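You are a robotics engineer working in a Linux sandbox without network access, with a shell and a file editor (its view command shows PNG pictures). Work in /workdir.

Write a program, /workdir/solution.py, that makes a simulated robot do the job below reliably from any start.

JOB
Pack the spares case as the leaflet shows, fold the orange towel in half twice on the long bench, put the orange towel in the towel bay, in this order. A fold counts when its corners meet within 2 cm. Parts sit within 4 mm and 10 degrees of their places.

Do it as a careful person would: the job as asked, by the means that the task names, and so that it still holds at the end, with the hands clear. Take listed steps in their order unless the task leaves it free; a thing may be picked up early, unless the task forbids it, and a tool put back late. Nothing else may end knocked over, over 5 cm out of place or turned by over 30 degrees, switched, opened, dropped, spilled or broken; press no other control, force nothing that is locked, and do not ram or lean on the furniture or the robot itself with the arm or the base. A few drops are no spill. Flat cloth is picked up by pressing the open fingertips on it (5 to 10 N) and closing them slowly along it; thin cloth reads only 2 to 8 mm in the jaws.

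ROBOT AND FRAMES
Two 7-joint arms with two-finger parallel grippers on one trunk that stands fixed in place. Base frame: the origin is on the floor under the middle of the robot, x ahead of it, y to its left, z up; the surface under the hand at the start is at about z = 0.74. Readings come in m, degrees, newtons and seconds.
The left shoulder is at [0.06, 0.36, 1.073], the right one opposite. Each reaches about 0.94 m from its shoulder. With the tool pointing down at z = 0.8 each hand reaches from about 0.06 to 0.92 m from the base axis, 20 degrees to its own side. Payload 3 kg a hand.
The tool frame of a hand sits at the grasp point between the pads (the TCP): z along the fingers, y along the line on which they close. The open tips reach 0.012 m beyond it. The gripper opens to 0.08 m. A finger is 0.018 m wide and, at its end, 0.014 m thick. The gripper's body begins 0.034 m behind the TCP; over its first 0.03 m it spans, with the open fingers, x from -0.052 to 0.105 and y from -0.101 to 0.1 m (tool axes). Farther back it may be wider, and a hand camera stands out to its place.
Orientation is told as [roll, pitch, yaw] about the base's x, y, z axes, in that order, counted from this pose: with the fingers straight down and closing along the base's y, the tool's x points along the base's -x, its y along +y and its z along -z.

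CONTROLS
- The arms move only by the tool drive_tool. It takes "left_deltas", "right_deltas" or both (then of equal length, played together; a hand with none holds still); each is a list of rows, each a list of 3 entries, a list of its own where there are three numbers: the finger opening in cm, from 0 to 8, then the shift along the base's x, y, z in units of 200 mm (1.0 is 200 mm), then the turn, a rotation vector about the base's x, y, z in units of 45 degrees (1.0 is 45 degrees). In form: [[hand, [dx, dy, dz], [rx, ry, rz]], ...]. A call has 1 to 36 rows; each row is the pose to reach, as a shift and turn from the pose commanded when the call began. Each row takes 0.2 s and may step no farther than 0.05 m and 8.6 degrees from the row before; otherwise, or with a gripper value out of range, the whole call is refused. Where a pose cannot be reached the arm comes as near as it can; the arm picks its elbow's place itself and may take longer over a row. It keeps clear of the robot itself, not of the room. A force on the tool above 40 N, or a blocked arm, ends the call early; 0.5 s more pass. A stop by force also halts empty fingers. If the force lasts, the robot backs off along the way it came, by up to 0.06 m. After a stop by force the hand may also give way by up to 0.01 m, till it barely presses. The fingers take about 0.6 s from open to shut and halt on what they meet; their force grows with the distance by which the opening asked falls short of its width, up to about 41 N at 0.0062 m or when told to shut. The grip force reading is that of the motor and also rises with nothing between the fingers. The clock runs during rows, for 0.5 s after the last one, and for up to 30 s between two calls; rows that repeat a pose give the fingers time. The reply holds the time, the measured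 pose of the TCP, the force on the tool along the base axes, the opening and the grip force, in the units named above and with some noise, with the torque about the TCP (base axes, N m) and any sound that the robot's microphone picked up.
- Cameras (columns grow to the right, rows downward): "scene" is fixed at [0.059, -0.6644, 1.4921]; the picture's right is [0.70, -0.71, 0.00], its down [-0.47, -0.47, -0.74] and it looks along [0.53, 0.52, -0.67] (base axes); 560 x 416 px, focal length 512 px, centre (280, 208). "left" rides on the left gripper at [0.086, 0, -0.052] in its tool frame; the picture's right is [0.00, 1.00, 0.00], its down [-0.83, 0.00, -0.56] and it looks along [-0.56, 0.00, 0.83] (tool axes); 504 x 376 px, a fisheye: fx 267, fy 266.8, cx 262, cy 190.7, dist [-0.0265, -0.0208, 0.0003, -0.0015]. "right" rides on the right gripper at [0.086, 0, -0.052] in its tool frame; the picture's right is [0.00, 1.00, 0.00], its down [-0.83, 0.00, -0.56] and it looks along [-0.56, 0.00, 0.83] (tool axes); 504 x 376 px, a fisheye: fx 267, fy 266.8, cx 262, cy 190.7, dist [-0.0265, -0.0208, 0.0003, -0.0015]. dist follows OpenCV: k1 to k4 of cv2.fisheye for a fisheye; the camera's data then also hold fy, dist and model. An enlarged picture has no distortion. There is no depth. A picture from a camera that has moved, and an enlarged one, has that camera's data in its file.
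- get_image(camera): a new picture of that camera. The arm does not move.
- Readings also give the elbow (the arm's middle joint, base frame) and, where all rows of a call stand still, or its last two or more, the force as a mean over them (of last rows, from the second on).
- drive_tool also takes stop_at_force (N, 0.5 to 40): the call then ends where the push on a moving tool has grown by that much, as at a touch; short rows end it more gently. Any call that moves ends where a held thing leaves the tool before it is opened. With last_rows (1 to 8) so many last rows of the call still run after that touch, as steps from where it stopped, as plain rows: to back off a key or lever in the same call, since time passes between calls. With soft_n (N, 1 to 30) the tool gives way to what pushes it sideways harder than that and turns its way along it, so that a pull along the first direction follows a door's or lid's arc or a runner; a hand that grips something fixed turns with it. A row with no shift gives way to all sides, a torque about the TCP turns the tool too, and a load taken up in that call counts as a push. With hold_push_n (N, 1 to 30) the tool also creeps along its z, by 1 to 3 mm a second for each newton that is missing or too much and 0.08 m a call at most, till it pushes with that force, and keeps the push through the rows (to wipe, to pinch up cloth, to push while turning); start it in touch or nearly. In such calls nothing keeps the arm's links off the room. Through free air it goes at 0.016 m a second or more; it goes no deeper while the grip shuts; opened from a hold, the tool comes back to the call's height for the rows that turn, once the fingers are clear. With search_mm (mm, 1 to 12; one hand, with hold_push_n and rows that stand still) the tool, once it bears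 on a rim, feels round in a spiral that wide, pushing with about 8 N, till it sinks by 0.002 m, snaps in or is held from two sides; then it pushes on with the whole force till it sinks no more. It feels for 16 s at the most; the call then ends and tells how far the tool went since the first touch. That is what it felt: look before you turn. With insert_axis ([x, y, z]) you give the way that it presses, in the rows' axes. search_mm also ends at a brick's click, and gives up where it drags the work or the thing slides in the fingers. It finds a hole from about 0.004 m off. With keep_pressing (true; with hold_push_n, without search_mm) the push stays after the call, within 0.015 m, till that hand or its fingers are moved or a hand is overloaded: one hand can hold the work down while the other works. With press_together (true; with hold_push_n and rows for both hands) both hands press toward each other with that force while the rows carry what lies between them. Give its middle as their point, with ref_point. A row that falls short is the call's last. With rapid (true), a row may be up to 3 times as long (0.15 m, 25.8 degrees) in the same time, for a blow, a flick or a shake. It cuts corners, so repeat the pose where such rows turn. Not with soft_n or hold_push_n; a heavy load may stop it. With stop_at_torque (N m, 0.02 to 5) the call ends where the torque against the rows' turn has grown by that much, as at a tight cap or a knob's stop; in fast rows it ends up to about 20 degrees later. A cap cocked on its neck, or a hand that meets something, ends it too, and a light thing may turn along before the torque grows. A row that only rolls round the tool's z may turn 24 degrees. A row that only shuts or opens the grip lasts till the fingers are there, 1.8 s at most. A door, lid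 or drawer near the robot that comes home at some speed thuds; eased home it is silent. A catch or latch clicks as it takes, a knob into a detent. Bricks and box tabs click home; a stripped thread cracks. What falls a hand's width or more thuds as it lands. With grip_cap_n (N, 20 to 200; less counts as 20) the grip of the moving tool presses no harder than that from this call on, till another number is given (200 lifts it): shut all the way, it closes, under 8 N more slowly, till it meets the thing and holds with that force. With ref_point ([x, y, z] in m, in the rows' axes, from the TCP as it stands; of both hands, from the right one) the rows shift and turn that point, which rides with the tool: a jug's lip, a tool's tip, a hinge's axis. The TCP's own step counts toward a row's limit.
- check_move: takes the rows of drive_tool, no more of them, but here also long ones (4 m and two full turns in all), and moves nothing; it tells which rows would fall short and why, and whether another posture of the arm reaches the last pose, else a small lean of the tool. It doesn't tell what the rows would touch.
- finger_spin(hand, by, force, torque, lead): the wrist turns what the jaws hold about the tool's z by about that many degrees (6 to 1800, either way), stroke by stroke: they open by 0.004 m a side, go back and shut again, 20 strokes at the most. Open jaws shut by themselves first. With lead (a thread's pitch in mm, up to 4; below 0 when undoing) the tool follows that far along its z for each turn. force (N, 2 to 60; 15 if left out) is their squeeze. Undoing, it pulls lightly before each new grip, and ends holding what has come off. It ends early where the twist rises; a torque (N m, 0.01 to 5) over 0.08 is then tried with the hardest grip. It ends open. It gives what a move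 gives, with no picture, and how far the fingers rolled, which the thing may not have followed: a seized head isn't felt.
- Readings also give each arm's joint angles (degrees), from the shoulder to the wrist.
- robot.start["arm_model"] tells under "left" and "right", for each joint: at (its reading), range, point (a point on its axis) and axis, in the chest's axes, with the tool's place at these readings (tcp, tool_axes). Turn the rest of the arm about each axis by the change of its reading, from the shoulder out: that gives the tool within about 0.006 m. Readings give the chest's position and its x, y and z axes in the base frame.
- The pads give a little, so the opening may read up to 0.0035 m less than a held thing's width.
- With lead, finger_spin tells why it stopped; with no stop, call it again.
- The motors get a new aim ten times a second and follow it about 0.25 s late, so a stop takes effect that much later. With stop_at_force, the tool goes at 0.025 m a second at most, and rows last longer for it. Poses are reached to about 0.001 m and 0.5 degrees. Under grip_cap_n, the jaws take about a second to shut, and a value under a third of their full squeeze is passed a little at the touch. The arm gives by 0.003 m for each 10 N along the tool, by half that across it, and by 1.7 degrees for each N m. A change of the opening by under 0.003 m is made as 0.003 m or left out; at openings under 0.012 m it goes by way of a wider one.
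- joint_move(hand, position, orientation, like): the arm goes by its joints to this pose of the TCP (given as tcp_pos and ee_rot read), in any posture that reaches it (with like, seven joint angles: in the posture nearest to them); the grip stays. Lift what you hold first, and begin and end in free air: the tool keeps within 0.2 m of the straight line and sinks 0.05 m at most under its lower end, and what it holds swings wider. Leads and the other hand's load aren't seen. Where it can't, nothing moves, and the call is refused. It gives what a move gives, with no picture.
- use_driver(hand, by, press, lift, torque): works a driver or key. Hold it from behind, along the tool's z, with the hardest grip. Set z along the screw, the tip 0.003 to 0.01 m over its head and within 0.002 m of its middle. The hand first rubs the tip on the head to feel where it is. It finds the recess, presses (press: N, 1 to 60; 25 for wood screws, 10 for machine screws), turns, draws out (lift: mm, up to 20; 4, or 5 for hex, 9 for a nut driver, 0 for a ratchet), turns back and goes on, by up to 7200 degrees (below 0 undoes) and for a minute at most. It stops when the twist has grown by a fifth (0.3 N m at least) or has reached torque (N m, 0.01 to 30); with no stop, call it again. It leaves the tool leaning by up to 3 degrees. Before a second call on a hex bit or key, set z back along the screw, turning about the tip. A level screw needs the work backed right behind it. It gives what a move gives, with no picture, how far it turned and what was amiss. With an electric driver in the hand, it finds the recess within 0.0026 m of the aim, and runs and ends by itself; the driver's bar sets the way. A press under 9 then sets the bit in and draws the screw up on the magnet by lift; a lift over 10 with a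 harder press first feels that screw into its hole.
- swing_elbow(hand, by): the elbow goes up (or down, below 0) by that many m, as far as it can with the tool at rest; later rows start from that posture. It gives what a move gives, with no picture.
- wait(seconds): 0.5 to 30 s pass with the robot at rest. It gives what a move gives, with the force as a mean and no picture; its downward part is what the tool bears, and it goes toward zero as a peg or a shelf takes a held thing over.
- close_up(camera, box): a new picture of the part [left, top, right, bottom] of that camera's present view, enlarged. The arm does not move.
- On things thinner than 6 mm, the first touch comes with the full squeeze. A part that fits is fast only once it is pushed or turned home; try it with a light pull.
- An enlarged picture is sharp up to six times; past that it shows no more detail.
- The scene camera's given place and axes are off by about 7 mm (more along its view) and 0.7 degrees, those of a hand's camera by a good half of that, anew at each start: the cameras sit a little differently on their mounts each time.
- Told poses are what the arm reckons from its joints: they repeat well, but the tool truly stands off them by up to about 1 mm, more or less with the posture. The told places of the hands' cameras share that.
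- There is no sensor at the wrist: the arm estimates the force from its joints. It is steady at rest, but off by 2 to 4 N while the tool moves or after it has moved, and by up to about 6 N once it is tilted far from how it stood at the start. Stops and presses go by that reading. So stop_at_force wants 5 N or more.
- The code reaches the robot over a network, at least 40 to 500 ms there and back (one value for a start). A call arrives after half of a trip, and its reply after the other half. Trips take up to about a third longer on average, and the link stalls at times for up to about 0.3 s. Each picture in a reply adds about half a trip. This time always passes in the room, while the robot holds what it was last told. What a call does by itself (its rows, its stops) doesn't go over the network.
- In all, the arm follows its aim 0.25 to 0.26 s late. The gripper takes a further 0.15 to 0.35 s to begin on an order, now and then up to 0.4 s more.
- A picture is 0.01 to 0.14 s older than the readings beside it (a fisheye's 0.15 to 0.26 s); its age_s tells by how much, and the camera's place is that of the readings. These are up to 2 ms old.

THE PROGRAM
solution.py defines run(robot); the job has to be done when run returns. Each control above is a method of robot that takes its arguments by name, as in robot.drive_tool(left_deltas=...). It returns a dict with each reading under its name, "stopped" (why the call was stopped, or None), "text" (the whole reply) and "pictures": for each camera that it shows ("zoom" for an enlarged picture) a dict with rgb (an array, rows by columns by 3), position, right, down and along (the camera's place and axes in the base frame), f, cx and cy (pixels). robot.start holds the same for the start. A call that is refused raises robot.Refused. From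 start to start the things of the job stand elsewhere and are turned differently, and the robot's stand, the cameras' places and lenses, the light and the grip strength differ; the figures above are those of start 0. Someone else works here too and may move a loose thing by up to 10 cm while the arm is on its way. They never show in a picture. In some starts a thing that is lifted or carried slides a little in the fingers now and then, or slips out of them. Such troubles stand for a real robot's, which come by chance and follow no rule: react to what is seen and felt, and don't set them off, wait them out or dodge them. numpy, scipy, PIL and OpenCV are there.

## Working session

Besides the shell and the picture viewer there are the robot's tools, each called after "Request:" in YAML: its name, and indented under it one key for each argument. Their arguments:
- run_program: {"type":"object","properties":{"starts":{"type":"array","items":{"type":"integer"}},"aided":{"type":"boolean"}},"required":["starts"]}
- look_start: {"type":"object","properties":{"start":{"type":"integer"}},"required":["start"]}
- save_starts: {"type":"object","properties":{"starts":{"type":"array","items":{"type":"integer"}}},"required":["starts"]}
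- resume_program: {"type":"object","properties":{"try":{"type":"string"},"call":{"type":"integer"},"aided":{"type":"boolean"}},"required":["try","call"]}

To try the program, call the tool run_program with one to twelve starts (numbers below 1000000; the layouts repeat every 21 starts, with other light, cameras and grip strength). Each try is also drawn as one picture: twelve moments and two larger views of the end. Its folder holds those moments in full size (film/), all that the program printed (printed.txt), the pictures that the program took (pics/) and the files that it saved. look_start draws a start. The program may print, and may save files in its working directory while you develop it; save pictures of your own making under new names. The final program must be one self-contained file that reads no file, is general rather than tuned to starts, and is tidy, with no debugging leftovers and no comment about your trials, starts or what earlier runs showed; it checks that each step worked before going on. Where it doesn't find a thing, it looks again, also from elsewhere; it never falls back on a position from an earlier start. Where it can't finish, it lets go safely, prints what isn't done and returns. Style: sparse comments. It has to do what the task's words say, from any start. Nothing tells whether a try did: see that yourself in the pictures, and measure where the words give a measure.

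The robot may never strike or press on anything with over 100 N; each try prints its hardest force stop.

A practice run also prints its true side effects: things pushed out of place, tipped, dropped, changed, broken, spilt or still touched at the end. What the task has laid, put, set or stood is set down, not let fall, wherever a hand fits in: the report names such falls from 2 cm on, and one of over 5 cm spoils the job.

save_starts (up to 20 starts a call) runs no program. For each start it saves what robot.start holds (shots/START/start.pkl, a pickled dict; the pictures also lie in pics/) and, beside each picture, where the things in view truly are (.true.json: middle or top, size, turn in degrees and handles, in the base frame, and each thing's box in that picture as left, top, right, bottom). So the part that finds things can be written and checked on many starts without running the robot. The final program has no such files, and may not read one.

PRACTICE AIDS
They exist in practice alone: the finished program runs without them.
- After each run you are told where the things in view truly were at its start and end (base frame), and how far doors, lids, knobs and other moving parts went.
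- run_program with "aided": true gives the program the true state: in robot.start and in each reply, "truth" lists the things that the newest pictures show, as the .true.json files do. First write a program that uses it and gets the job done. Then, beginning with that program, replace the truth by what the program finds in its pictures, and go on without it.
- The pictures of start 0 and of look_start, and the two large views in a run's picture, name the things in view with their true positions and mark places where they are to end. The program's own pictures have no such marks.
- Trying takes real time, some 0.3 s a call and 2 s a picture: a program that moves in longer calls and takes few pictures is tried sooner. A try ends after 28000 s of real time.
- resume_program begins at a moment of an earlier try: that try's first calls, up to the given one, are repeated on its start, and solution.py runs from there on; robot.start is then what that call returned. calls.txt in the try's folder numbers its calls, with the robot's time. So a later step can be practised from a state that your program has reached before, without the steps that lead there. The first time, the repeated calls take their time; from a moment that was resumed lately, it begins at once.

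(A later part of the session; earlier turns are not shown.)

```bash
cd /workdir && wc -l src/*.py && ls runs | tail -12 && grep -v ' confirm \| find \| held \| case sup\|unwind\|picked\|placed\|PLAN t\|PACKED\|lower left\|FEEL' runs/099_start13/log.txt | cut -c1-200
```

```text
   448 src/00_core.py
    87 src/10_edges.py
    40 src/12_colours.py
    57 src/15_calibrate.py
   205 src/20_shapes.py
    73 src/30_site.py
   195 src/35_survey.py
   271 src/40_finding.py
   233 src/50_planning.py
   332 src/55_packing.py
   183 src/60_cloth.py
   521 src/70_towel.py
    50 src/90_job.py
  2695 total
092_start9
093_start0
093_start20
094_start9
095_start9
096_start9
097_start9
098_start9
099_start13
099_start19
099_start3
099_start9
[216] INSPECT
[222] INSPECTED [] t=449
[222] END linesp 1.2/0 sealpo 0.4/0 greapo 0.6/0 moutmo 2.0/0 markbe 0.9/0 defobo 2.0/0 valvin 2.2/0 valvst 2.2/0 inflni 1.4/0 torcba 1.2/0
[222] HOME (array([ 0.54 , -0.028,  0.74 ]), np.float64(89.96898045215698))
[228] LOOK 1 t=470 [ 0.629 -0.014] sides [158 228 172 171] stray 33 TRUE d [ 55 103 111 164 225 250] z [ 3  3 47  3]
[228]   spread_by_edge False
[232]   lift True [('r', [0.71, -0.07], 0.0048)]
[232]   lay to [ 0.537 -0.025] 90 sense -1 span 0.00
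[235]   spread_by_tip None
[241] LOOK 1 t=506 [ 0.495 -0.025] sides [275 271 221 173] stray 32 TRUE d [155 176 256 265 269 339] z [6 3 4 3]
[249]   lift True [('l', [0.549, 0.072], 0.0041), ('r', [0.529, -0.126], 0.0044)]
[249]   lay to [ 0.536 -0.025] 90 sense 1 span 0.24
[254]   spread_by_edge True
[261] LOOK 1 t=556 [ 0.575 -0.034] sides [225 146 195 301] stray 39 TRUE d [117 155 208 261 265 294] z [3 2 9 3]
[267]   lift True [('l', [0.638, 0.091], 0.0061), ('r', [0.478, -0.045], 0.0037)]
[267]   lay to [ 0.544 -0.025] 90 sense -1 span 0.21
[271]   spread_by_edge True
[278] LOOK 1 t=608 [ 0.535 -0.035] sides [243 271 267 249] stray 25 TRUE d [197 253 270 276 347 355] z [3 3 4 3]
[286]   lift True [('l', [0.608, 0.084], 0.0037), ('r', [0.632, -0.142], 0.0041)]
[286]   lay to [ 0.536 -0.025] 90 sense 1 span 0.24
[291]   spread_by_edge True
[298] LOOK 1 t=659 [ 0.543 -0.023] sides [280 278 263 273] stray 6 TRUE d [257 271 279 279 382 385] z [3 3 3 3]
[298]   plan cost 0.87 way -179 end 93
[298]   FLAT sil-true [[1, 1], [-2, 2]]
[302]   lift True [('l', [0.657, 0.08], 0.0048), ('r', [0.658, -0.129], 0.0054)]
[312] LOOK 2 t=690 [ 0.477 -0.02 ] sides [137 285 130 283] stray 13 TRUE d [ 35  62 269 273 278 289] z [30 15  3  3]
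[312]   STRIP est [[9, -60], [9, -50]] gap 61.2 TRUE [[4, -62], [11, -34]] A moved [[2, -5], [2, 2]] err [[-2, -1], [4, 1], [1, -17], [3, -1]]
[322]   lift False [('l', [0.438, 0.095], 0.0398), ('r', [0.446, -0.141], 0.0398)]
[322]   spread_by_edge True
[322] FOLD FAILED t=718
[329] LOOK 1 t=729 [ 0.468 -0.018] sides [292 126 278 142] stray 15 TRUE d [ 37  66 274 274 279 288] z [23 15  3  3]
[337]   lift True [('l', [0.509, 0.097], 0.0044), ('r', [0.502, -0.136], 0.0044)]
[337]   lay to [ 0.536 -0.025] 90 sense 1 span 0.23
[341]   spread_by_edge True
[348] LOOK 1 t=781 [ 0.568 -0.026] sides [174 274 149 283] stray 11 TRUE d [ 36  66 273 276 279 290] z [17 17  3  3]
[354]   lift True [('l', [0.508, 0.081], 0.0041), ('r', [0.534, -0.152], 0.0024)]
[354]   lay to [ 0.544 -0.025] 90 sense -1 span 0.24
[358]   spread_by_edge True
[365] LOOK 1 t=829 [0.526 0.001] sides [191 281 220 191] stray 69 TRUE d [ 14 244 253 257 258 280] z [3 9 3 7]
[371]   lift True [('l', [0.614, 0.03], 0.0048), ('r', [0.472, -0.117], 0.0037)]
[371]   lay to [ 0.536 -0.025] 90 sense 1 span 0.24
[376]   spread_by_edge True
[383] LOOK 1 t=883 [ 0.518 -0.009] sides [278 275 274 276] stray 5 TRUE d [271 272 275 278 386 389] z [ 3  3 12  3]
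[383]   plan cost 1.05 way 169 end 80
[383]   FLAT sil-true [[0, 4], [0, 3]]
[387]   lift True [('l', [0.652, 0.071], 0.0048), ('r', [0.613, -0.136], 0.0048)]
[397] LOOK 2 t=916 [0.454 0.012] sides [291 139 285 135] stray 9 TRUE d [ 14  14 262 272 276 285] z [ 9 27 12  3]
[397]   STRIP est [[16, -7], [18, -60]] gap 60.6 TRUE [[10, -10], [13, 5]] A moved [[1, 5], [3, -7]] err [[3, -4], [9, -1], [7, -60], [3, 6]]
[397]   spread_by_edge False
[402]   lift True [('l', [0.397, -0.092], 0.0044)]
[402]   lay to [ 0.537 -0.025] 90 sense -1 span 0.00
[406]   spread_by_tip None
[406] FOLD FAILED t=955
[413] LOOK 1 t=968 [ 0.522 -0.008] sides [369  75 293 168] stray 50 TRUE d [112 142 149 215 250 349] z [35  3  3 19]
[413]   spread_by_edge False
[421]   lift False [('l', [0.653, 0.025], 0.0456)]
[421]   spread_by_tip None
[429] LOOK 1 t=1012 [ 0.538 -0.005] sides [366  74 292 164] stray 46 TRUE d [108 146 147 218 256 350] z [37  3  3 19]
[429]   spread_by_edge False
[437]   lift False [('l', [0.391, -0.016], 0.0449)]
[437]   spread_by_tip None
[444] LOOK 1 t=1054 [ 0.528 -0.007] sides [364  74 297 166] stray 47 TRUE d [114 139 158 214 255 357] z [20  3  3 19]
[444]   spread_by_edge False
[452]   lift False [('l', [0.657, 0.024], 0.0452)]
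[452]   spread_by_tip None
[459] LOOK 1 t=1096 [ 0.544 -0.005] sides [368  73 302 163] stray 44 TRUE d [114 141 155 216 260 359] z [24  3  3 19]
[459]   spread_by_edge False
[467]   lift False [('l', [0.674, 0.022], 0.0449)]
[467]   spread_by_tip None
[474] LOOK 1 t=1137 [ 0.564 -0.001] sides [367  71 299 162] stray 44 TRUE d [113 141 155 214 260 358] z [24  3  3 19]
[474]   spread_by_edge False
[482]   lift False [('l', [0.695, 0.022], 0.0449)]
[482]   spread_by_tip None
[489] LOOK 1 t=1178 [0.583 0.001] sides [ 75 296 166 368] stray 48 TRUE d [113 141 154 215 260 358] z [24  3  3 19]
[489]   spread_by_edge False
[497]   lift False [('l', [0.432, -0.002], 0.0445)]
[497]   spread_by_tip None
[504] LOOK 1 t=1221 [ 0.574 -0.   ] sides [ 70 299 164 367] stray 45 TRUE d [119 137 157 214 253 358] z [20  3  3 18]
[504]   spread_by_edge False
[512]   lift False [('l', [0.703, 0.023], 0.0449)]
[512]   spread_by_tip None
[519] LOOK 1 t=1258 [0.588 0.001] sides [ 69 304 161 372] stray 42 TRUE d [114 139 156 214 261 360] z [25  3  3 18]
[519]   spread_by_edge False
[524]   lift True [('l', [0.459, 0.02], 0.0034)]
[524]   lay to [ 0.537 -0.025] 90 sense -1 span 0.00
[527]   spread_by_tip None
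[534] LOOK 1 t=1303 [ 0.539 -0.037] sides [145 296 148 281] stray 50 TRUE d [132 161 162 169 174 272] z [3 3 3 3]
[534]   spread_by_edge False
[542]   lift False [('l', [0.657, -0.029], 0.0449)]
[542]   spread_by_tip None
[549] LOOK 1 t=1345 [ 0.548 -0.036] sides [306 187 203 143] stray 53 TRUE d [147 154 161 174 174 279] z [3 4 3 3]
[549]   spread_by_edge False
[557]   lift False [('l', [0.664, -0.03], 0.0449)]
[557]   spread_by_tip None
[564] LOOK 1 t=1386 [ 0.56  -0.036] sides [315 194 197 140] stray 53 TRUE d [151 159 160 176 176 288] z [3 4 3 3]
[564]   spread_by_edge False
[573]   lift False [('l', [0.677, -0.031], 0.0445)]
[573]   spread_by_tip None
[580] LOOK 1 t=1431 [ 0.573 -0.036] sides [307 194 203 140] stray 48 TRUE d [151 159 162 177 178 291] z [3 4 3 3]
[580]   spread_by_edge False
[585]   lift True [('l', [0.691, -0.032], 0.0037)]
[585]   lay to [ 0.537 -0.025] 90 sense -1 span 0.00
[588]   spread_by_tip None
[595] LOOK 1 t=1474 [0.523 0.001] sides [112 304 170 274] stray 74 TRUE d [ 92 101 172 179 184 247] z [14  3 22 12]
[595]   spread_by_edge False
[600]   lift True [('l', [0.414, -0.024], 0.0048)]
[600]   lay to [ 0.537 -0.025] 90 sense -1 span 0.00
[601] END linesp 1.2/0 sealpo 0.4/0 greapo 0.6/0 moutmo 2.0/0 markbe 0.9/0 defobo 2.0/0 valvin 2.2/0 valvst 2.2/0 inflni 1.4/0 torcba 1.2/0
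[601] END towel TRUE d [ 85 133 208 236 243 339] z [ 3  3 20  6] t 1508.3 real 2064.4516592025757
```

```bash
cd /workdir && cat src/70_towel.py
```

```text
# ---------------------------------------------------------------- handling the towel

class Nip(NamedTuple):
    """How an edge is gathered into the jaws, and how far beyond them it falls when they open."""
    opening: float
    inset: float
    roll: float
    dip: float
    press: float
    least: float
    lead: float
    height: float
    throw: float

    def arc(self, edge, goal, way, R, roll):
        """Tool poses: open on the edge, shut, seven on the way over, and open again."""
        t = np.linspace(0, 1, 7)[:, None]
        spot = at(edge + self.inset * way, BENCH + 0.018)
        shut = spot + (self.opening / 2 - 0.005) * way
        start, end = shut + self.lead * way + 0.027 * UP, at(goal - self.throw * way, BENCH + self.height)
        over = start + (0.3 - 0.3 * np.cos(np.pi * t) + 0.4 * t) * (end - start) + 0.062 * np.sin(np.pi * t) * UP
        rolls = np.r_[self.roll, self.roll + self.dip, np.linspace(self.roll, roll, 7), roll]
        return (np.r_[[spot, shut], over, [end + 0.019 * way + 0.0105 * UP]],
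                turn(np.radians(rolls)[:, None] * np.cross(UP, way)) @ R)


ONE_LAYER = Nip(opening=0.05, inset=0.022, roll=-3, dip=-5, press=8, least=0.002, lead=0.025, height=0.036, throw=0.049)
TWO_LAYERS = Nip(opening=0.06, inset=0.025, roll=-8, dip=-11, press=12, least=0.0055, lead=0.012, height=0.044, throw=0.0345)


class Towel:
    """Spreads the towel, folds it twice and stows it.

    In the second fold the outer layer has the longer way round, by LAG. The first fold is made askew by half
    of that, so that the four tips end up as close together as they can.
    """
    INSET, LAG = 0.02, 0.022
    # How the lowest tip creeps while the folded towel is carried.
    CREEP = np.array([0.004, -0.002])
    # How far back and how high the hands go to lay the towel. A step back on landing keeps the held hem from tucking under.
    TRAIL = (0.295, 0.265), (0.245, 0.2), (0.18, 0.167), (0.018, 0.042), (0.03, 0.022), (0, 0.021)

    def __init__(self, rig, site):
        self.rig, self.site, self.place = rig, site, site.towel.mean(0)
        self.obstacles = site.obstacles()
        self.missed = []
        # The ways to the open end and to the open side of the folded towel, and to the hem that it was last laid by.
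        self.ways, self.hem = None, -site.bench.axes[:, 1]
        self.home, self.line = self.find_home()

    def look(self, layers=1):
        rig, reach = self.rig, {1: 0.24, 2: 0.2, 4: 0.15}[layers]
        for _ in range(3):
            middle, plans = at(self.place, BENCH), []
            for hand in SIDE:
                yaw = heading(middle - SHOULDER[hand])
                eyes = middle + np.array([[-0.13, -0.07, 0], [-0.13, 0.07, 0], [-0.03, 0, 0]]) @ spin(yaw).T
                eyes[:, 2] += 0.13 + 1.1 * reach
                plans.append((max(viewpoint(hand, eye, middle, yaw)[1] for eye in eyes) + 0.05 * SIDE[hand], hand, eyes))
            _, hand, eyes = min(plans, key=lambda plan: plan[0])
            rig.park(OTHER[hand])
            views = []
            for eye in eyes:
                rig.face(hand, eye, middle)
                views.append(rig.look(hand, middle, reach))
            cloth = Cloth(views, middle, 0.7 * layers * LAYER)
            self.place = cloth.centre
            if cloth.whole:
                break
            reach = 0.27
        return cloth

    def cost(self, hand, p, R, opening):
        """For stacks of poses: the strain, or more than 1 where the hand would touch something."""
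        gap = hand_gaps(p, R, opening, self.obstacles).min(1)
        return np.maximum(strain(hand, p, R), 1 + (0.006 - gap) / 0.02)

    def pinch_pose(self, hand, spot, yaws, width, pitches=(0, -8, 8, 16)):
        """The easiest way to set a hand on a spot, with its cost."""
        options = list(itertools.product(yaws, pitches))
        R = np.array([tool(*option) for option in options])
        p = at(spot, BENCH + LAYER) - TIP * R[..., 2]
        cost = np.maximum(self.cost(hand, p, R, width), 1.5 + self.site.bench.distance(spot) / 0.02)
        best = np.argmin(np.maximum(cost, 0.5) + [0.006 * abs(pitch - pitches[0]) for _, pitch in options])
        return (p[best], R[best]), cost[best]

    def pinch_poses(self, holds, width):
        """Poses for two hands at (spot, direction to the other hand) and whether the hands swap them, or None."""
        swap = 1 if holds[0][0][1] > holds[1][0][1] else -1
        chord = swap * (holds[0][0] - holds[1][0])
        pitches = (0, -8, 8, 16) if norm(chord) > 0.15 else (-8, -15)
        found = [self.pinch_pose(hand, spot, [heading(way)], width, pitches)
                 for hand, (spot, way) in zip(SIDE, holds[::swap])]
        poses, costs = zip(*found)
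        if max(costs) < 0.9 and arms_apart(*poses) > 0.045 and abs(heading(chord) - 90) < 56 and norm(chord) > 0.12:
            return dict(zip(SIDE, poses)), swap
        return None

    def approach(self, poses, width, *heights):
        """Bring open hands down over their poses; whether they got there."""
        rig = self.rig
        rig.park(*[hand for hand in SIDE if hand not in poses])
        if len(poses) > 1:
            rig.gather(poses, width)
        stops = {hand: [rig.over(hand), (at(p, SAFE), eased(hand, at(p, SAFE), R))] + [(p + z * UP, R) for z in heights]
                 for hand, (p, R) in poses.items()}
        stopped = rig.move_both(stops, width)
        if stopped:
            self.missed += [p for p, _ in poses.values()] * 3
            rig.park(*poses)
        return not stopped

    def shut_on(self, rows, press):
        """Play rows that shut the jaws while they press; where a jolt ends them early, go on from there."""
        rig = self.rig
        for _ in range(4):
            if not rig.drive(rows, hold_push_n=press):
                return
            done = min(sum(g > rig.opening(hand) + 0.002 for _, _, g in rows[hand]) for hand in rows)
            rows = {hand: [(at(p, rig.pose(hand)[0][2]), R, min(g, rig.opening(hand)))
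                           for p, R, g in poses[done:done + 1] * 3 + poses[done:]] for hand, poses in rows.items()}

    def lift(self, poses, width, least, by):
        """Lift the shut hands a little; unless each holds enough cloth, put it down again. Whether they hold it."""
        rig = self.rig
        starts = {hand: (rig.pose(hand)[0], R) for hand, (_, R) in poses.items()}
        rig.move_both({hand: [(p + by, R)] for hand, (p, R) in starts.items()}, grip=0, rest=2)
        empty = [hand for hand in poses if rig.opening(hand) < least]
        if empty:
            self.missed += [poses[hand][0] for hand in empty]
            rig.move_both({hand: [(p + LAYER * UP, R)] for hand, (p, R) in starts.items()})
            self.release(poses, width)
        return not empty

    def pinch(self, poses, width, thickness, press=7, least=0.002):
        """Press the fingertips on the cloth, close them along it and lift; whether every hand holds it."""
        rig = self.rig
        if not self.approach(poses, width, thickness + 0.015):
            return False
        for hand, (p, R) in poses.items():
            for _ in range(3):
                rig.move(hand, (p - 0.015 * UP, R), stop_at_force=6, pace=0.3)
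                if rig.pose(hand)[0][2] < p[2] + thickness:
                    break
        openings = np.r_[[width] * 3, np.arange(width, 0.016, -0.006), [0] * 4]
        self.shut_on({hand: [(*rig.pose(hand), g) for g in openings] for hand in poses}, press)
        return self.lift(poses, width, least, 0.025 * UP)

    def release(self, hands, width):
        rig = self.rig
        rig.set_grip(hands, list(np.linspace(0.012, width, 4)) + [width] * 2)
        rig.move_both({hand: [rig.over(hand)] for hand in hands})

    def unpinch(self, hands, way, width, press):
        """Open the jaws on the cloth with the rear fingers at rest, so that the front ones draw the ridge flat."""
        rig = self.rig
        shut = max(rig.opening(hand) for hand in hands) + 0.003
        openings = np.r_[[0] * 3, np.arange(width, shut + 0.004, -0.006)[::-1], width, width]
        shifts = np.maximum(np.r_[0, openings[:-1]] - shut, 0) / 2
        rig.drive({hand: [(rig.pose(hand)[0] + shift * way, rig.pose(hand)[1], g) for shift, g in zip(shifts, openings)]
                   for hand in hands}, hold_push_n=press)
        rig.move_both({hand: [rig.over(hand)] for hand in hands})

    def hold_poses(self, middle, line, span):
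        """Both hands on a line, with their cameras outward."""
        poses = {}
        for hand, side in SIDE.items():
            p = middle + side * span / 2 * bearing(line)
            poses[hand] = p, eased(hand, p, tool(line + 90 + 90 * side, -10 * (span < 0.15)))
        return poses

    def lay_end(self, sense, span, width, length, run, hands=SIDE):
        """Where the hands end, and the heading of their line, to lay a cloth of this size near its folding place."""
        spots, options = self.site.spots(), []
        shape = np.array([[x, y, 0] for x in np.linspace(0.015 - length - run, 0.04, 7)
                          for y in np.linspace(-width / 2, width / 2, 7)])
        slack = np.clip(0.015 - shape[:, 0] - length, 0, None) * 0.6
        for line in self.line + np.array([0, -12, 12]):
            way, load, apart = bearing(line - 90 * sense), 0, 1
            room = (self.site.room(spots[:, None] + shape @ spin(heading(way)).T) + slack).min(1)
            for back, rise, leans in ((0, 0.02, [0]), (length + run, length, [-12, 0, 20])):
                poses = {hand: (spots + rise * UP + SIDE[hand] * span / 2 * bearing(line) - back * way,
                                tool(line + 90 + 90 * SIDE[hand])) for hand in hands}
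                for hand, (p, R) in poses.items():
                    load = np.maximum(load, np.min([strain(hand, p, leaning(hand, p, R, by)) for by in leans], axis=0))
                if span > 0.16:
                    apart = np.minimum(apart, arms_apart(*poses.values()))
            astray = norm(spots - (length / 2 - 0.028) * way - self.home) + 0.002 * abs(line - self.line)
            score = (np.minimum(room, 0.01) - 0.3 * np.maximum(load - 0.8, 0) - 25 * np.maximum(0.06 - apart, 0) ** 2
                     - 0.25 * astray)
            for i in np.argsort(-score)[:30]:
                poses = self.hold_poses(spots[i] + 0.022 * UP, line, span)
                cost = max(self.cost(hand, poses[hand][0][None], poses[hand][1][None], 0.04)[0] for hand in hands)
                options.append((score[i] - (cost > 1), spots[i], line))
        return max(options, key=lambda option: option[0])[1:]

    def lay(self, sense, span):
        """Lift the cloth between both hands and draw it out on the bench, sideways to their line."""
        rig, drop, run = self.rig, 0.245, 0.05
        end, line = self.lay_end(sense, span, EDGE, drop, run)
        left, right = (rig.pose(hand)[0] for hand in SIDE)
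        middle, line0, span0 = (left + right) / 2, heading(left - right), norm(left - right)
        way, top = bearing(line - 90 * sense), BENCH + drop + 0.045

        def through(stops, **options):
            poses = [self.hold_poses(*stop) for stop in stops]
            return rig.move_both({hand: [pose[hand] for pose in poses] for hand in SIDE}, **options)

        start, lifted = at(end - (drop + run) * way, top), at(middle, BENCH + 0.205)
        stops = [(at(lifted + t * (start - lifted), top), line0 + t * (line - line0), span0) for t in np.linspace(0.2, 1, 5)]
        if not through([(lifted, line0, span0)] + stops, rest=2) and span > span0 + 0.004:
            through([(start, line, max(span - 0.015, span0)), (start, line, span)], stop_at_force=9, pace=0.4)
        holding = [hand for hand in SIDE if rig.opening(hand) > 0.0015]
        if len(holding) < 2:
            self.place = middle
            rig.park(*[hand for hand in SIDE if hand not in holding])
            for hand in holding:
                self.trail(hand)
            return
        span = norm(rig.pose("left")[0] - rig.pose("right")[0])
        stops = [(at(end - back * way, BENCH + height), line, span) for back, height in self.TRAIL]
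        if through(stops, rest=2) and through(stops[-3:]):
            rig.move_both({hand: [(at(rig.pose(hand)[0], BENCH + 0.022), rig.pose(hand)[1])] for hand in SIDE},
                          stop_at_force=8)
        self.unpinch(SIDE, way, 0.044, 5)
        self.place, self.hem = end - 0.095 * way, way

    def trail(self, hand):
        """Lift the cloth with one hand and draw it out on the bench."""
        rig = self.rig
        end, line = self.lay_end(-1, 0, 0.2, 0.35, 0, [hand])
        way, yaw = bearing(line + 90), min(line, line - 180, key=lambda yaw: abs(wrap(yaw + 45 * SIDE[hand])))
        stops = [at(end - back * way, BENCH + height) for back, height in
                 ((0.2, 0.39), (0.35, 0.38), (0.29, 0.28), (0.14, 0.12), (-0.02, 0.045), (0, 0.024))]
        stops = [(p, eased(hand, p, tool(yaw))) for p in stops]
        p, R = rig.over(hand, BENCH + 0.33 if self.site.case.distance(rig.pose(hand)[0]) < 0 else SAFE)
        if rig.move(hand, (p, eased(hand, p, R)), *stops, rest=2) and rig.opening(hand) > 0.0015:
            rig.move(hand, *stops[-3:], stop_at_force=10)
        self.place = at(rig.pose(hand)[0], BENCH) - 0.17 * way * (rig.opening(hand) > 0.0015)
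        self.release([hand], 0.045)

    # Spreading

    def edge_holds(self, cloth):
        """Pairs of spots on one edge of the towel, most promising first, with the length of cloth between them."""
        def hold(corner, k):
            return corner.point + self.INSET * corner.ways[k] + 0.03 * corner.ways[1 - k], corner.ways[k]

        plans = []
        for a, b in itertools.permutations([corner for corner in cloth.corners if corner.score > 0.12], 2):
            chord = b.point - a.point
            if 0.13 < norm(chord) < EDGE + 0.025:
                skew = max(angle(a.ways[0], chord), angle(b.ways[1], -chord))
                promise = np.sqrt(a.score * b.score) * (0.6 + norm(chord) / EDGE) / (1 + (skew / 50) ** 2)
                plans.append((promise, [hold(a, 0), hold(b, 1)], EDGE - 2 * self.INSET))
        for corner, k in itertools.product(cloth.corners, (0, 1)):
            length = min(corner.lengths[k], EDGE)
            if length > 0.135:
                end = corner.point + (length - 0.02) * corner.ways[k]
                end = cloth.outline[norm(cloth.outline - end).argmin()]
                along = unit(end - corner.point)
                spot = end + 0.03 * np.cross(UP, along) * (1 - 2 * k)
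                holds = [hold(corner, k), (spot, -along)][::1 - 2 * k]
                plans.append((corner.score * length / EDGE, holds, 0))
        plans = [(promise * 0.5 ** sum(self.misses(spot) for spot, _ in holds), holds, span)
                 for promise, holds, span in plans]
        return [plan[1:] for plan in sorted(plans, key=lambda plan: -plan[0]) if plan[0] > 0.12]

    def misses(self, spot):
        return sum(norm((spot - other)[:2]) < 0.015 for other in self.missed)

    def spread_by_edge(self, cloth):
        """Hang the towel from two spots on an edge and draw it out; whether there were such spots."""
        for holds, span in self.edge_holds(cloth):
            plan = self.pinch_poses(holds, 0.04)
            if plan:
                (poses, swap), spots = plan, [spot for spot, _ in holds]
                if self.pinch(poses, 0.04, max(cloth.read(cloth.height, spots).max(), 0) + 0.002):
                    self.lay(-swap, max(span, norm(spots[0] - spots[1])))
                return True
        return False

    def spread_by_tip(self, cloth):
        """Hang the towel from one point and draw it out, which bares the corner farthest from there."""
        options = []
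        tips = [(corner.score, corner.point, corner.inward) for corner in cloth.corners]
        tips += [(0, point, unit(cloth.centre - point)) for point in cloth.outline[::25]]
        for (score, point, inward), hand in itertools.product(tips, SIDE):
            spot = point + 0.04 * inward
            pose, cost = self.pinch_pose(hand, spot, heading(inward) + np.array([90, -90]), 0.045)
            worth = score + 3 * norm(point - cloth.centre) - max(cost, 0.5) - 5 * (cost > 0.9) - 0.4 * self.misses(spot)
            options.append((worth, hand, pose, inward))
        worth, hand, pose, inward = max(options, key=lambda option: option[0])
        if worth < -3:
            raise Trouble("the towel lies out of reach")
        if self.pinch({hand: pose}, 0.045, max(cloth.read(cloth.height, pose[0]), 0) + 0.012):
            self.trail(hand)

    def draw_out(self, cloth, tips=None):
        """One step toward a flat towel; by some tips, if these are known."""
        if tips is not None:
            for corner in cloth.corners:
                corner.score = float(norm(tips - corner.point).min() < 0.03)
        if not self.spread_by_edge(cloth):
            self.spread_by_tip(cloth)

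    def spread(self):
        """Returns the plan of the folds, once the towel lies flat where there is room for them."""
        for _ in range(16):
            cloth = self.look()
            corners = cloth.square()
            if corners is not None and self.site.room(corners).min() > -0.01:
                cost, plan = self.plan_folds(corners, cloth.outline)
                if cost < 1.1:
                    return plan
            self.draw_out(cloth)
        raise Trouble("the towel does not come to lie flat")

    # Folding

    def best_arc(self, hand, nip, edge, goal, way, cameras):
        """The cost and the poses of the easiest way for a hand to turn an edge over."""
        options = list(itertools.product(cameras, (0, -11, -22), (30, 22)))
        p, R = map(np.array, zip(*[nip.arc(edge, goal, way, tool(heading(-camera), pitch), roll)
                                   for camera, pitch, roll in options]))
        # A straight wrist can bend on a little the other way.
        load = np.minimum(strain(hand, p, R), strain(hand, p, leaning(hand, p, R, -20)) - 0.05).max(1)
        low = [0, 1, 2, -2, -1]
        gap = [hand_gaps(ps[low], Rs[low], nip.opening, self.obstacles).min() for ps, Rs in zip(p, R)]
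        cost = np.maximum(load, 1 + (0.005 - np.array(gap)) / 0.03) + 0.1 * max(self.misses(p[0, 0]) - 2, 0)
        rank = np.maximum(cost, 0.6) + [0.004 * -pitch + 0.02 * (30 - roll) for _, pitch, roll in options]
        best = np.argmin(rank + (cost > 1))
        return max(cost[best], min(rank[best], 1)), (p[best], R[best])

    def first_fold(self, tips, goals, open_end, outline):
        """The cost and the arcs of laying an edge on the opposite one; both are given from left to right."""
        way = unit((goals - tips).sum(0))
        left, costs, arcs = np.cross(UP, way) * np.sign(way[0]), [], {}
        for (hand, side), tip, goal in zip(SIDE.items(), tips, goals):
            inset = -0.03 * side * left
            cost, arcs[hand] = self.best_arc(hand, ONE_LAYER, onto(outline, tip + inset, way),
                                             goal + inset + (self.LAG + self.CREEP[0]) / 2 * open_end, way, [side * left])
            costs.append(cost)
        return max(*costs, 1.09 - arms_apart(*arcs.values()).min() / 0.15), arcs

    def second_fold(self, tip, goal, open_side, outline):
        """The cost and the arc of turning one end of the strip over, so that its lower tip lands on a goal."""
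        way = unit(goal - tip)
        inset = -0.06 * np.cross(UP, way) * np.sign(np.cross(UP, way) @ open_side)
        plans = [(*self.best_arc(hand, TWO_LAYERS, onto(outline, tip + inset, way), goal + inset, way, [inset, -inset]), hand)
                 for hand in SIDE]
        cost, arc, hand = min(plans, key=lambda plan: plan[0])
        return cost, {hand: arc}

    def plan_folds(self, corners, outline):
        """The cost of the best way to fold the flat towel; its first arcs and the tips that these lay the edge on."""
        plans = []
        for k in range(4):
            goals, tips = np.roll(corners, k, axis=0)[[[0, 1], [3, 2]]]
            if goals[0, 1] < goals[1, 1]:
                goals, tips = goals[::-1], tips[::-1]
            if abs(heading(goals[0] - goals[1]) - 90) < 56:
                # The hem that the towel was laid by may be wavy, and then it falls too far.
                wavy = 0.04 * (angle(tips[0] - goals[0], self.hem) < 45)
                for stay, move in (goals, goals[::-1]):
                    first, arcs = self.first_fold(tips, goals, unit(stay - move), outline)
                    second, _ = self.second_fold(move, stay, goals[0] - tips[0], outline)
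                    plans.append((max(first, second, 0.8) + 0.05 * min(first, second) + wavy, (arcs, np.array([stay, move]))))
        return min(plans, key=lambda plan: plan[0], default=(np.inf, None))

    def find_home(self):
        """The best place for the flat towel, and the heading of its edges from right to left."""
        def effort(option, errors):
            cost, spot, line = option
            squares = [Slab(spot + error, line, [EDGE / 2] * 2) for error in errors]
            return 0.6 * cost + np.mean([self.plan_folds(square.corners(BENCH)[[0, 2, 6, 4]], square.border(BENCH))[0]
                                         for square in squares])

        spots, options = self.site.spots(0.012), []
        for line in wrap(self.site.bench.yaw + np.array([180, 170, 190, 160, 200])):
            room = self.site.room(spots[:, None] + Slab([0, 0], line, [EDGE / 2] * 2).border(0, 0.03)).min(1)
            cost = 12 * np.maximum(0.035 - room, 0) + 3 * np.abs(spots[:, 0] - 0.54) + 0.005 * abs(line - 90)
            options += [(cost[i], spots[i], line) for i in np.argsort(cost + 0.5 * np.abs(spots[:, 1]))[:40:4]]
        options = sorted(options, key=lambda option: option[0])[:24]
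        options = sorted(options, key=lambda option: effort(option, np.zeros((1, 3))))[:6]
        return min(options, key=lambda option: effort(option, offsets(0.008, 2)))[1:]

    def turn_over(self, nip, arcs):
        """Gather an edge into the jaws, carry it over and let it fall forward; whether the jaws got hold of it."""
        rig = self.rig
        poses = {hand: (p[0], R[0]) for hand, (p, R) in arcs.items()}
        if not self.approach(poses, nip.opening, 0.03, 0.012):
            return False
        # The hands follow as they close, so that the inner fingers stay where they are.
        openings = np.r_[[nip.opening] * 6, np.arange(nip.opening, 0.016, -0.006), [0] * 4]
        shares = np.minimum((nip.opening - np.r_[nip.opening, openings[:-1]]) / (nip.opening - 0.01), 1)
        self.shut_on({hand: [(p[0] + 0.006 * UP + t * (p[1] - p[0]),
                              turn(min(1.25 * t, 1) ** 1.5 * turn_between(R[0], R[1])) @ R[0], g)
                             for t, g in zip(shares, openings)] for hand, (p, R) in arcs.items()}, nip.press)
        if not self.lift(poses, nip.opening, nip.least, np.mean([p[2] - p[1] for p, _ in arcs.values()], axis=0)):
            return False
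        rig.move_both({hand: list(zip(p[3:-1], R[3:-1])) for hand, (p, R) in arcs.items()}, rest=1)
        openings = np.r_[np.linspace(0.014, 0.05, 5), 0.05, 0.05]
        shares = np.r_[0, (openings[:-1] - 0.008) / 0.042]
        rig.drive({hand: [(p[-2] + t * (p[-1] - p[-2]), R[-1], g) for t, g in zip(shares, openings)]
                   for hand, (p, R) in arcs.items()})
        rig.move_both({hand: [(p[-1] + 0.07 * UP, R[-1])] for hand, (p, R) in arcs.items()})
        return True

    # The tips, from the lowest in the folded towel to the topmost, are reckoned along its two ways.

    def strip_tips(self, cloth, lower):
        """Where the strip's four tips lie, given where the lower ones were; they count where they are hidden."""
        ends = []
        for tip, sign in zip(lower, ([1, 1], [-1, 1])):
            top, outer = cloth.tips(self.ways * np.c_[sign], 1.5 * LAYER)
            ends.append(np.array([np.where(outer - top > 0.004, outer, np.minimum(tip * sign, outer)), top]) * sign)
        return np.r_[ends[0], ends[1][::-1]]

    def folded(self, strip):
        """Where the tips of the strip are to lie after the second fold."""
        apart = (strip[2] - strip[3]) * [-1, 1] + [self.LAG, 0]
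        middle = (strip[0] + self.CREEP / 2 + strip[1]) / 2
        return np.array([strip[0], strip[1], middle + apart / 2, middle - apart / 2])

    def stack_tips(self, cloth, tips, fixed, level):
        """Where the folded towel's tips lie, given how they should; the lowest few are taken to be in their places."""
        top, outer = cloth.tips(self.ways, level + 3.5 * LAYER)
        tips = np.r_[tips[:fixed], tips[fixed:] - tips[3] + top]
        for k, beyond in enumerate(outer - tips.max(0)):
            if beyond < 0:
                tips[:3, k] += beyond
            else:
                tips[tips[:3, k].argmax(), k] += beyond * (outer[k] - top[k] > 0.004)
        return tips

    def gap(self, tips, creep=1):
        """The widest gap between the tips, now or after the lowest has crept."""
        tips = np.r_[tips, [tips[0] + creep * self.CREEP]]
        return max(norm(tips[:4] - tips[:4, None]).max(), norm(tips[1:] - tips[1:, None]).max())

    def fold_twice(self, tolerance):
        """Returns the picture of the folded towel and its tips, or None if the folds did not come off."""
        arcs, lower = self.spread()
        open_end = unit(lower[0] - lower[1])
        self.ways = np.array([open_end, np.cross(UP, open_end) * np.sign(np.cross(UP, open_end) @ (lower[0] - self.place))])
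        if not self.turn_over(ONE_LAYER, arcs):
            self.home, self.line = self.find_home()
            return None
        self.place = lower.mean(0) - EDGE / 4 * self.ways[1]
        for _ in range(3):
            cloth = self.look(2)
            strip = self.strip_tips(cloth, lower @ self.ways.T)
            tips = self.folded(strip)
            if not cloth.oblong(EDGE / 2, EDGE) or self.gap(tips) > tolerance:
                self.draw_out(cloth, lower)
                return None
            cost, arcs = self.second_fold(*np.array([strip[3], tips[3]]) @ self.ways + BENCH * UP, self.ways[1], cloth.outline)
            if cost < 1.15 and self.turn_over(TWO_LAYERS, arcs):
                break
        self.place = lower[0] - EDGE / 4 * self.ways.sum(0)
        cloth = self.look(4)
        tips = self.stack_tips(cloth, tips, 2, 0)
        if not cloth.oblong(EDGE / 2, EDGE / 2) or self.gap(tips) > tolerance:
            self.draw_out(cloth, lower[:1])
            return None
        return cloth, tips

    # Stowing

    def stow(self, corners):
        """Hang the folded towel from near its spine and trail it into the bay; whether the jaws got hold of it.

        Both fingers must press on all four layers, away from the stiff folded edges, or the lowest slips out.
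        """
        rig, case, (back, open_side), plans = self.rig, self.site.case, self.ways, []
        spine, bay = corners[np.argsort(corners @ back)[:2]].mean(0), case.world(BAY)
        spots = spine + np.array([[0.057, 0.021], [0.068, 0.008]]) @ self.ways
        aside = 0.016 * open_side @ np.cross(UP, back)
        trail = np.array([[x, aside, z] for x, z in
                          ((0.1, 0.16), (0.095, 0.118), (0.07, 0.088), (0.04, 0.068), (0.01, 0.053), (-0.01, 0.045))])
        for hand, side, pitch in itertools.product(SIDE, (90, -90), range(-32, 33, 8)):
            grabs = [self.pinch_pose(hand, spot, [heading(back) + side], 0.08, [pitch]) for spot in spots]
            pose, cost = grabs[int(grabs[0][1] > 1.1)]
            for yaw, roll in itertools.product(case.yaw + np.array([0, 90, 180, 270]), range(-24, 25, 12)):
                R = turn(np.radians(roll) * bearing(yaw + 90)) @ tool(yaw + side, pitch)
                path = bay + trail @ spin(yaw).T
                load = max(cost, self.cost(hand, path, np.tile(R, (len(path), 1, 1)), 0.08).max(), 0.6)
                effort = abs(pitch) / 150 + abs(roll) / 60 + rows_needed(hand, pose, (path[0], R)) / 400
                if load < 1.15:
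                    plans.append((load + effort + (load > 0.95), hand, pose, [(p, R) for p in path], yaw))
        if not plans:
            raise Trouble("there is no room to take the folded towel")
        _, hand, pose, stops, yaw = min(plans, key=lambda plan: plan[0])
        if not self.pinch({hand: pose}, 0.08, 5 * LAYER, 10, 0.012):
            return False
        lifted = [(at(pose[0] + ahead * back, BENCH + height), pose[1])
                  for ahead, height in ((0.03, 0.065), (0.06, 0.12), (0.06, 0.2))]
        rig.go({hand: [*lifted, (at(stops[0][0], BENCH + 0.2), stops[0][1]), stops[0]]}, pace=0.8, rest=2)
        rig.move(hand, *stops[1:], pace=0.6)
        self.release([hand], 0.08)
        self.place, self.ways = bay, self.ways @ spin(yaw - heading(back)).T
        return True

    def in_bay(self, cloth):
        return (np.abs(self.site.case.local(cloth.outline) - BAY)[:, :2] < [0.096, 0.092]).all()

    def put_away(self, cloth, tips, tolerance):
        """Whether the folded towel has come to lie in its bay, still folded."""
        self.obstacles = self.site.obstacles()
        for _ in range(4):
            if self.stow(cloth.quad()[0]):
                tips[0] += self.CREEP
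            cloth = self.look(4)
            tips = self.stack_tips(cloth, tips, 0, (FLOOR - BENCH) * self.in_bay(cloth))
            if not cloth.oblong(EDGE / 2, EDGE / 2) or self.gap(tips, 0) > tolerance:
                self.draw_out(cloth, tips @ self.ways + BENCH * UP)
                return False
            if self.in_bay(cloth):
                return True
        return False
```

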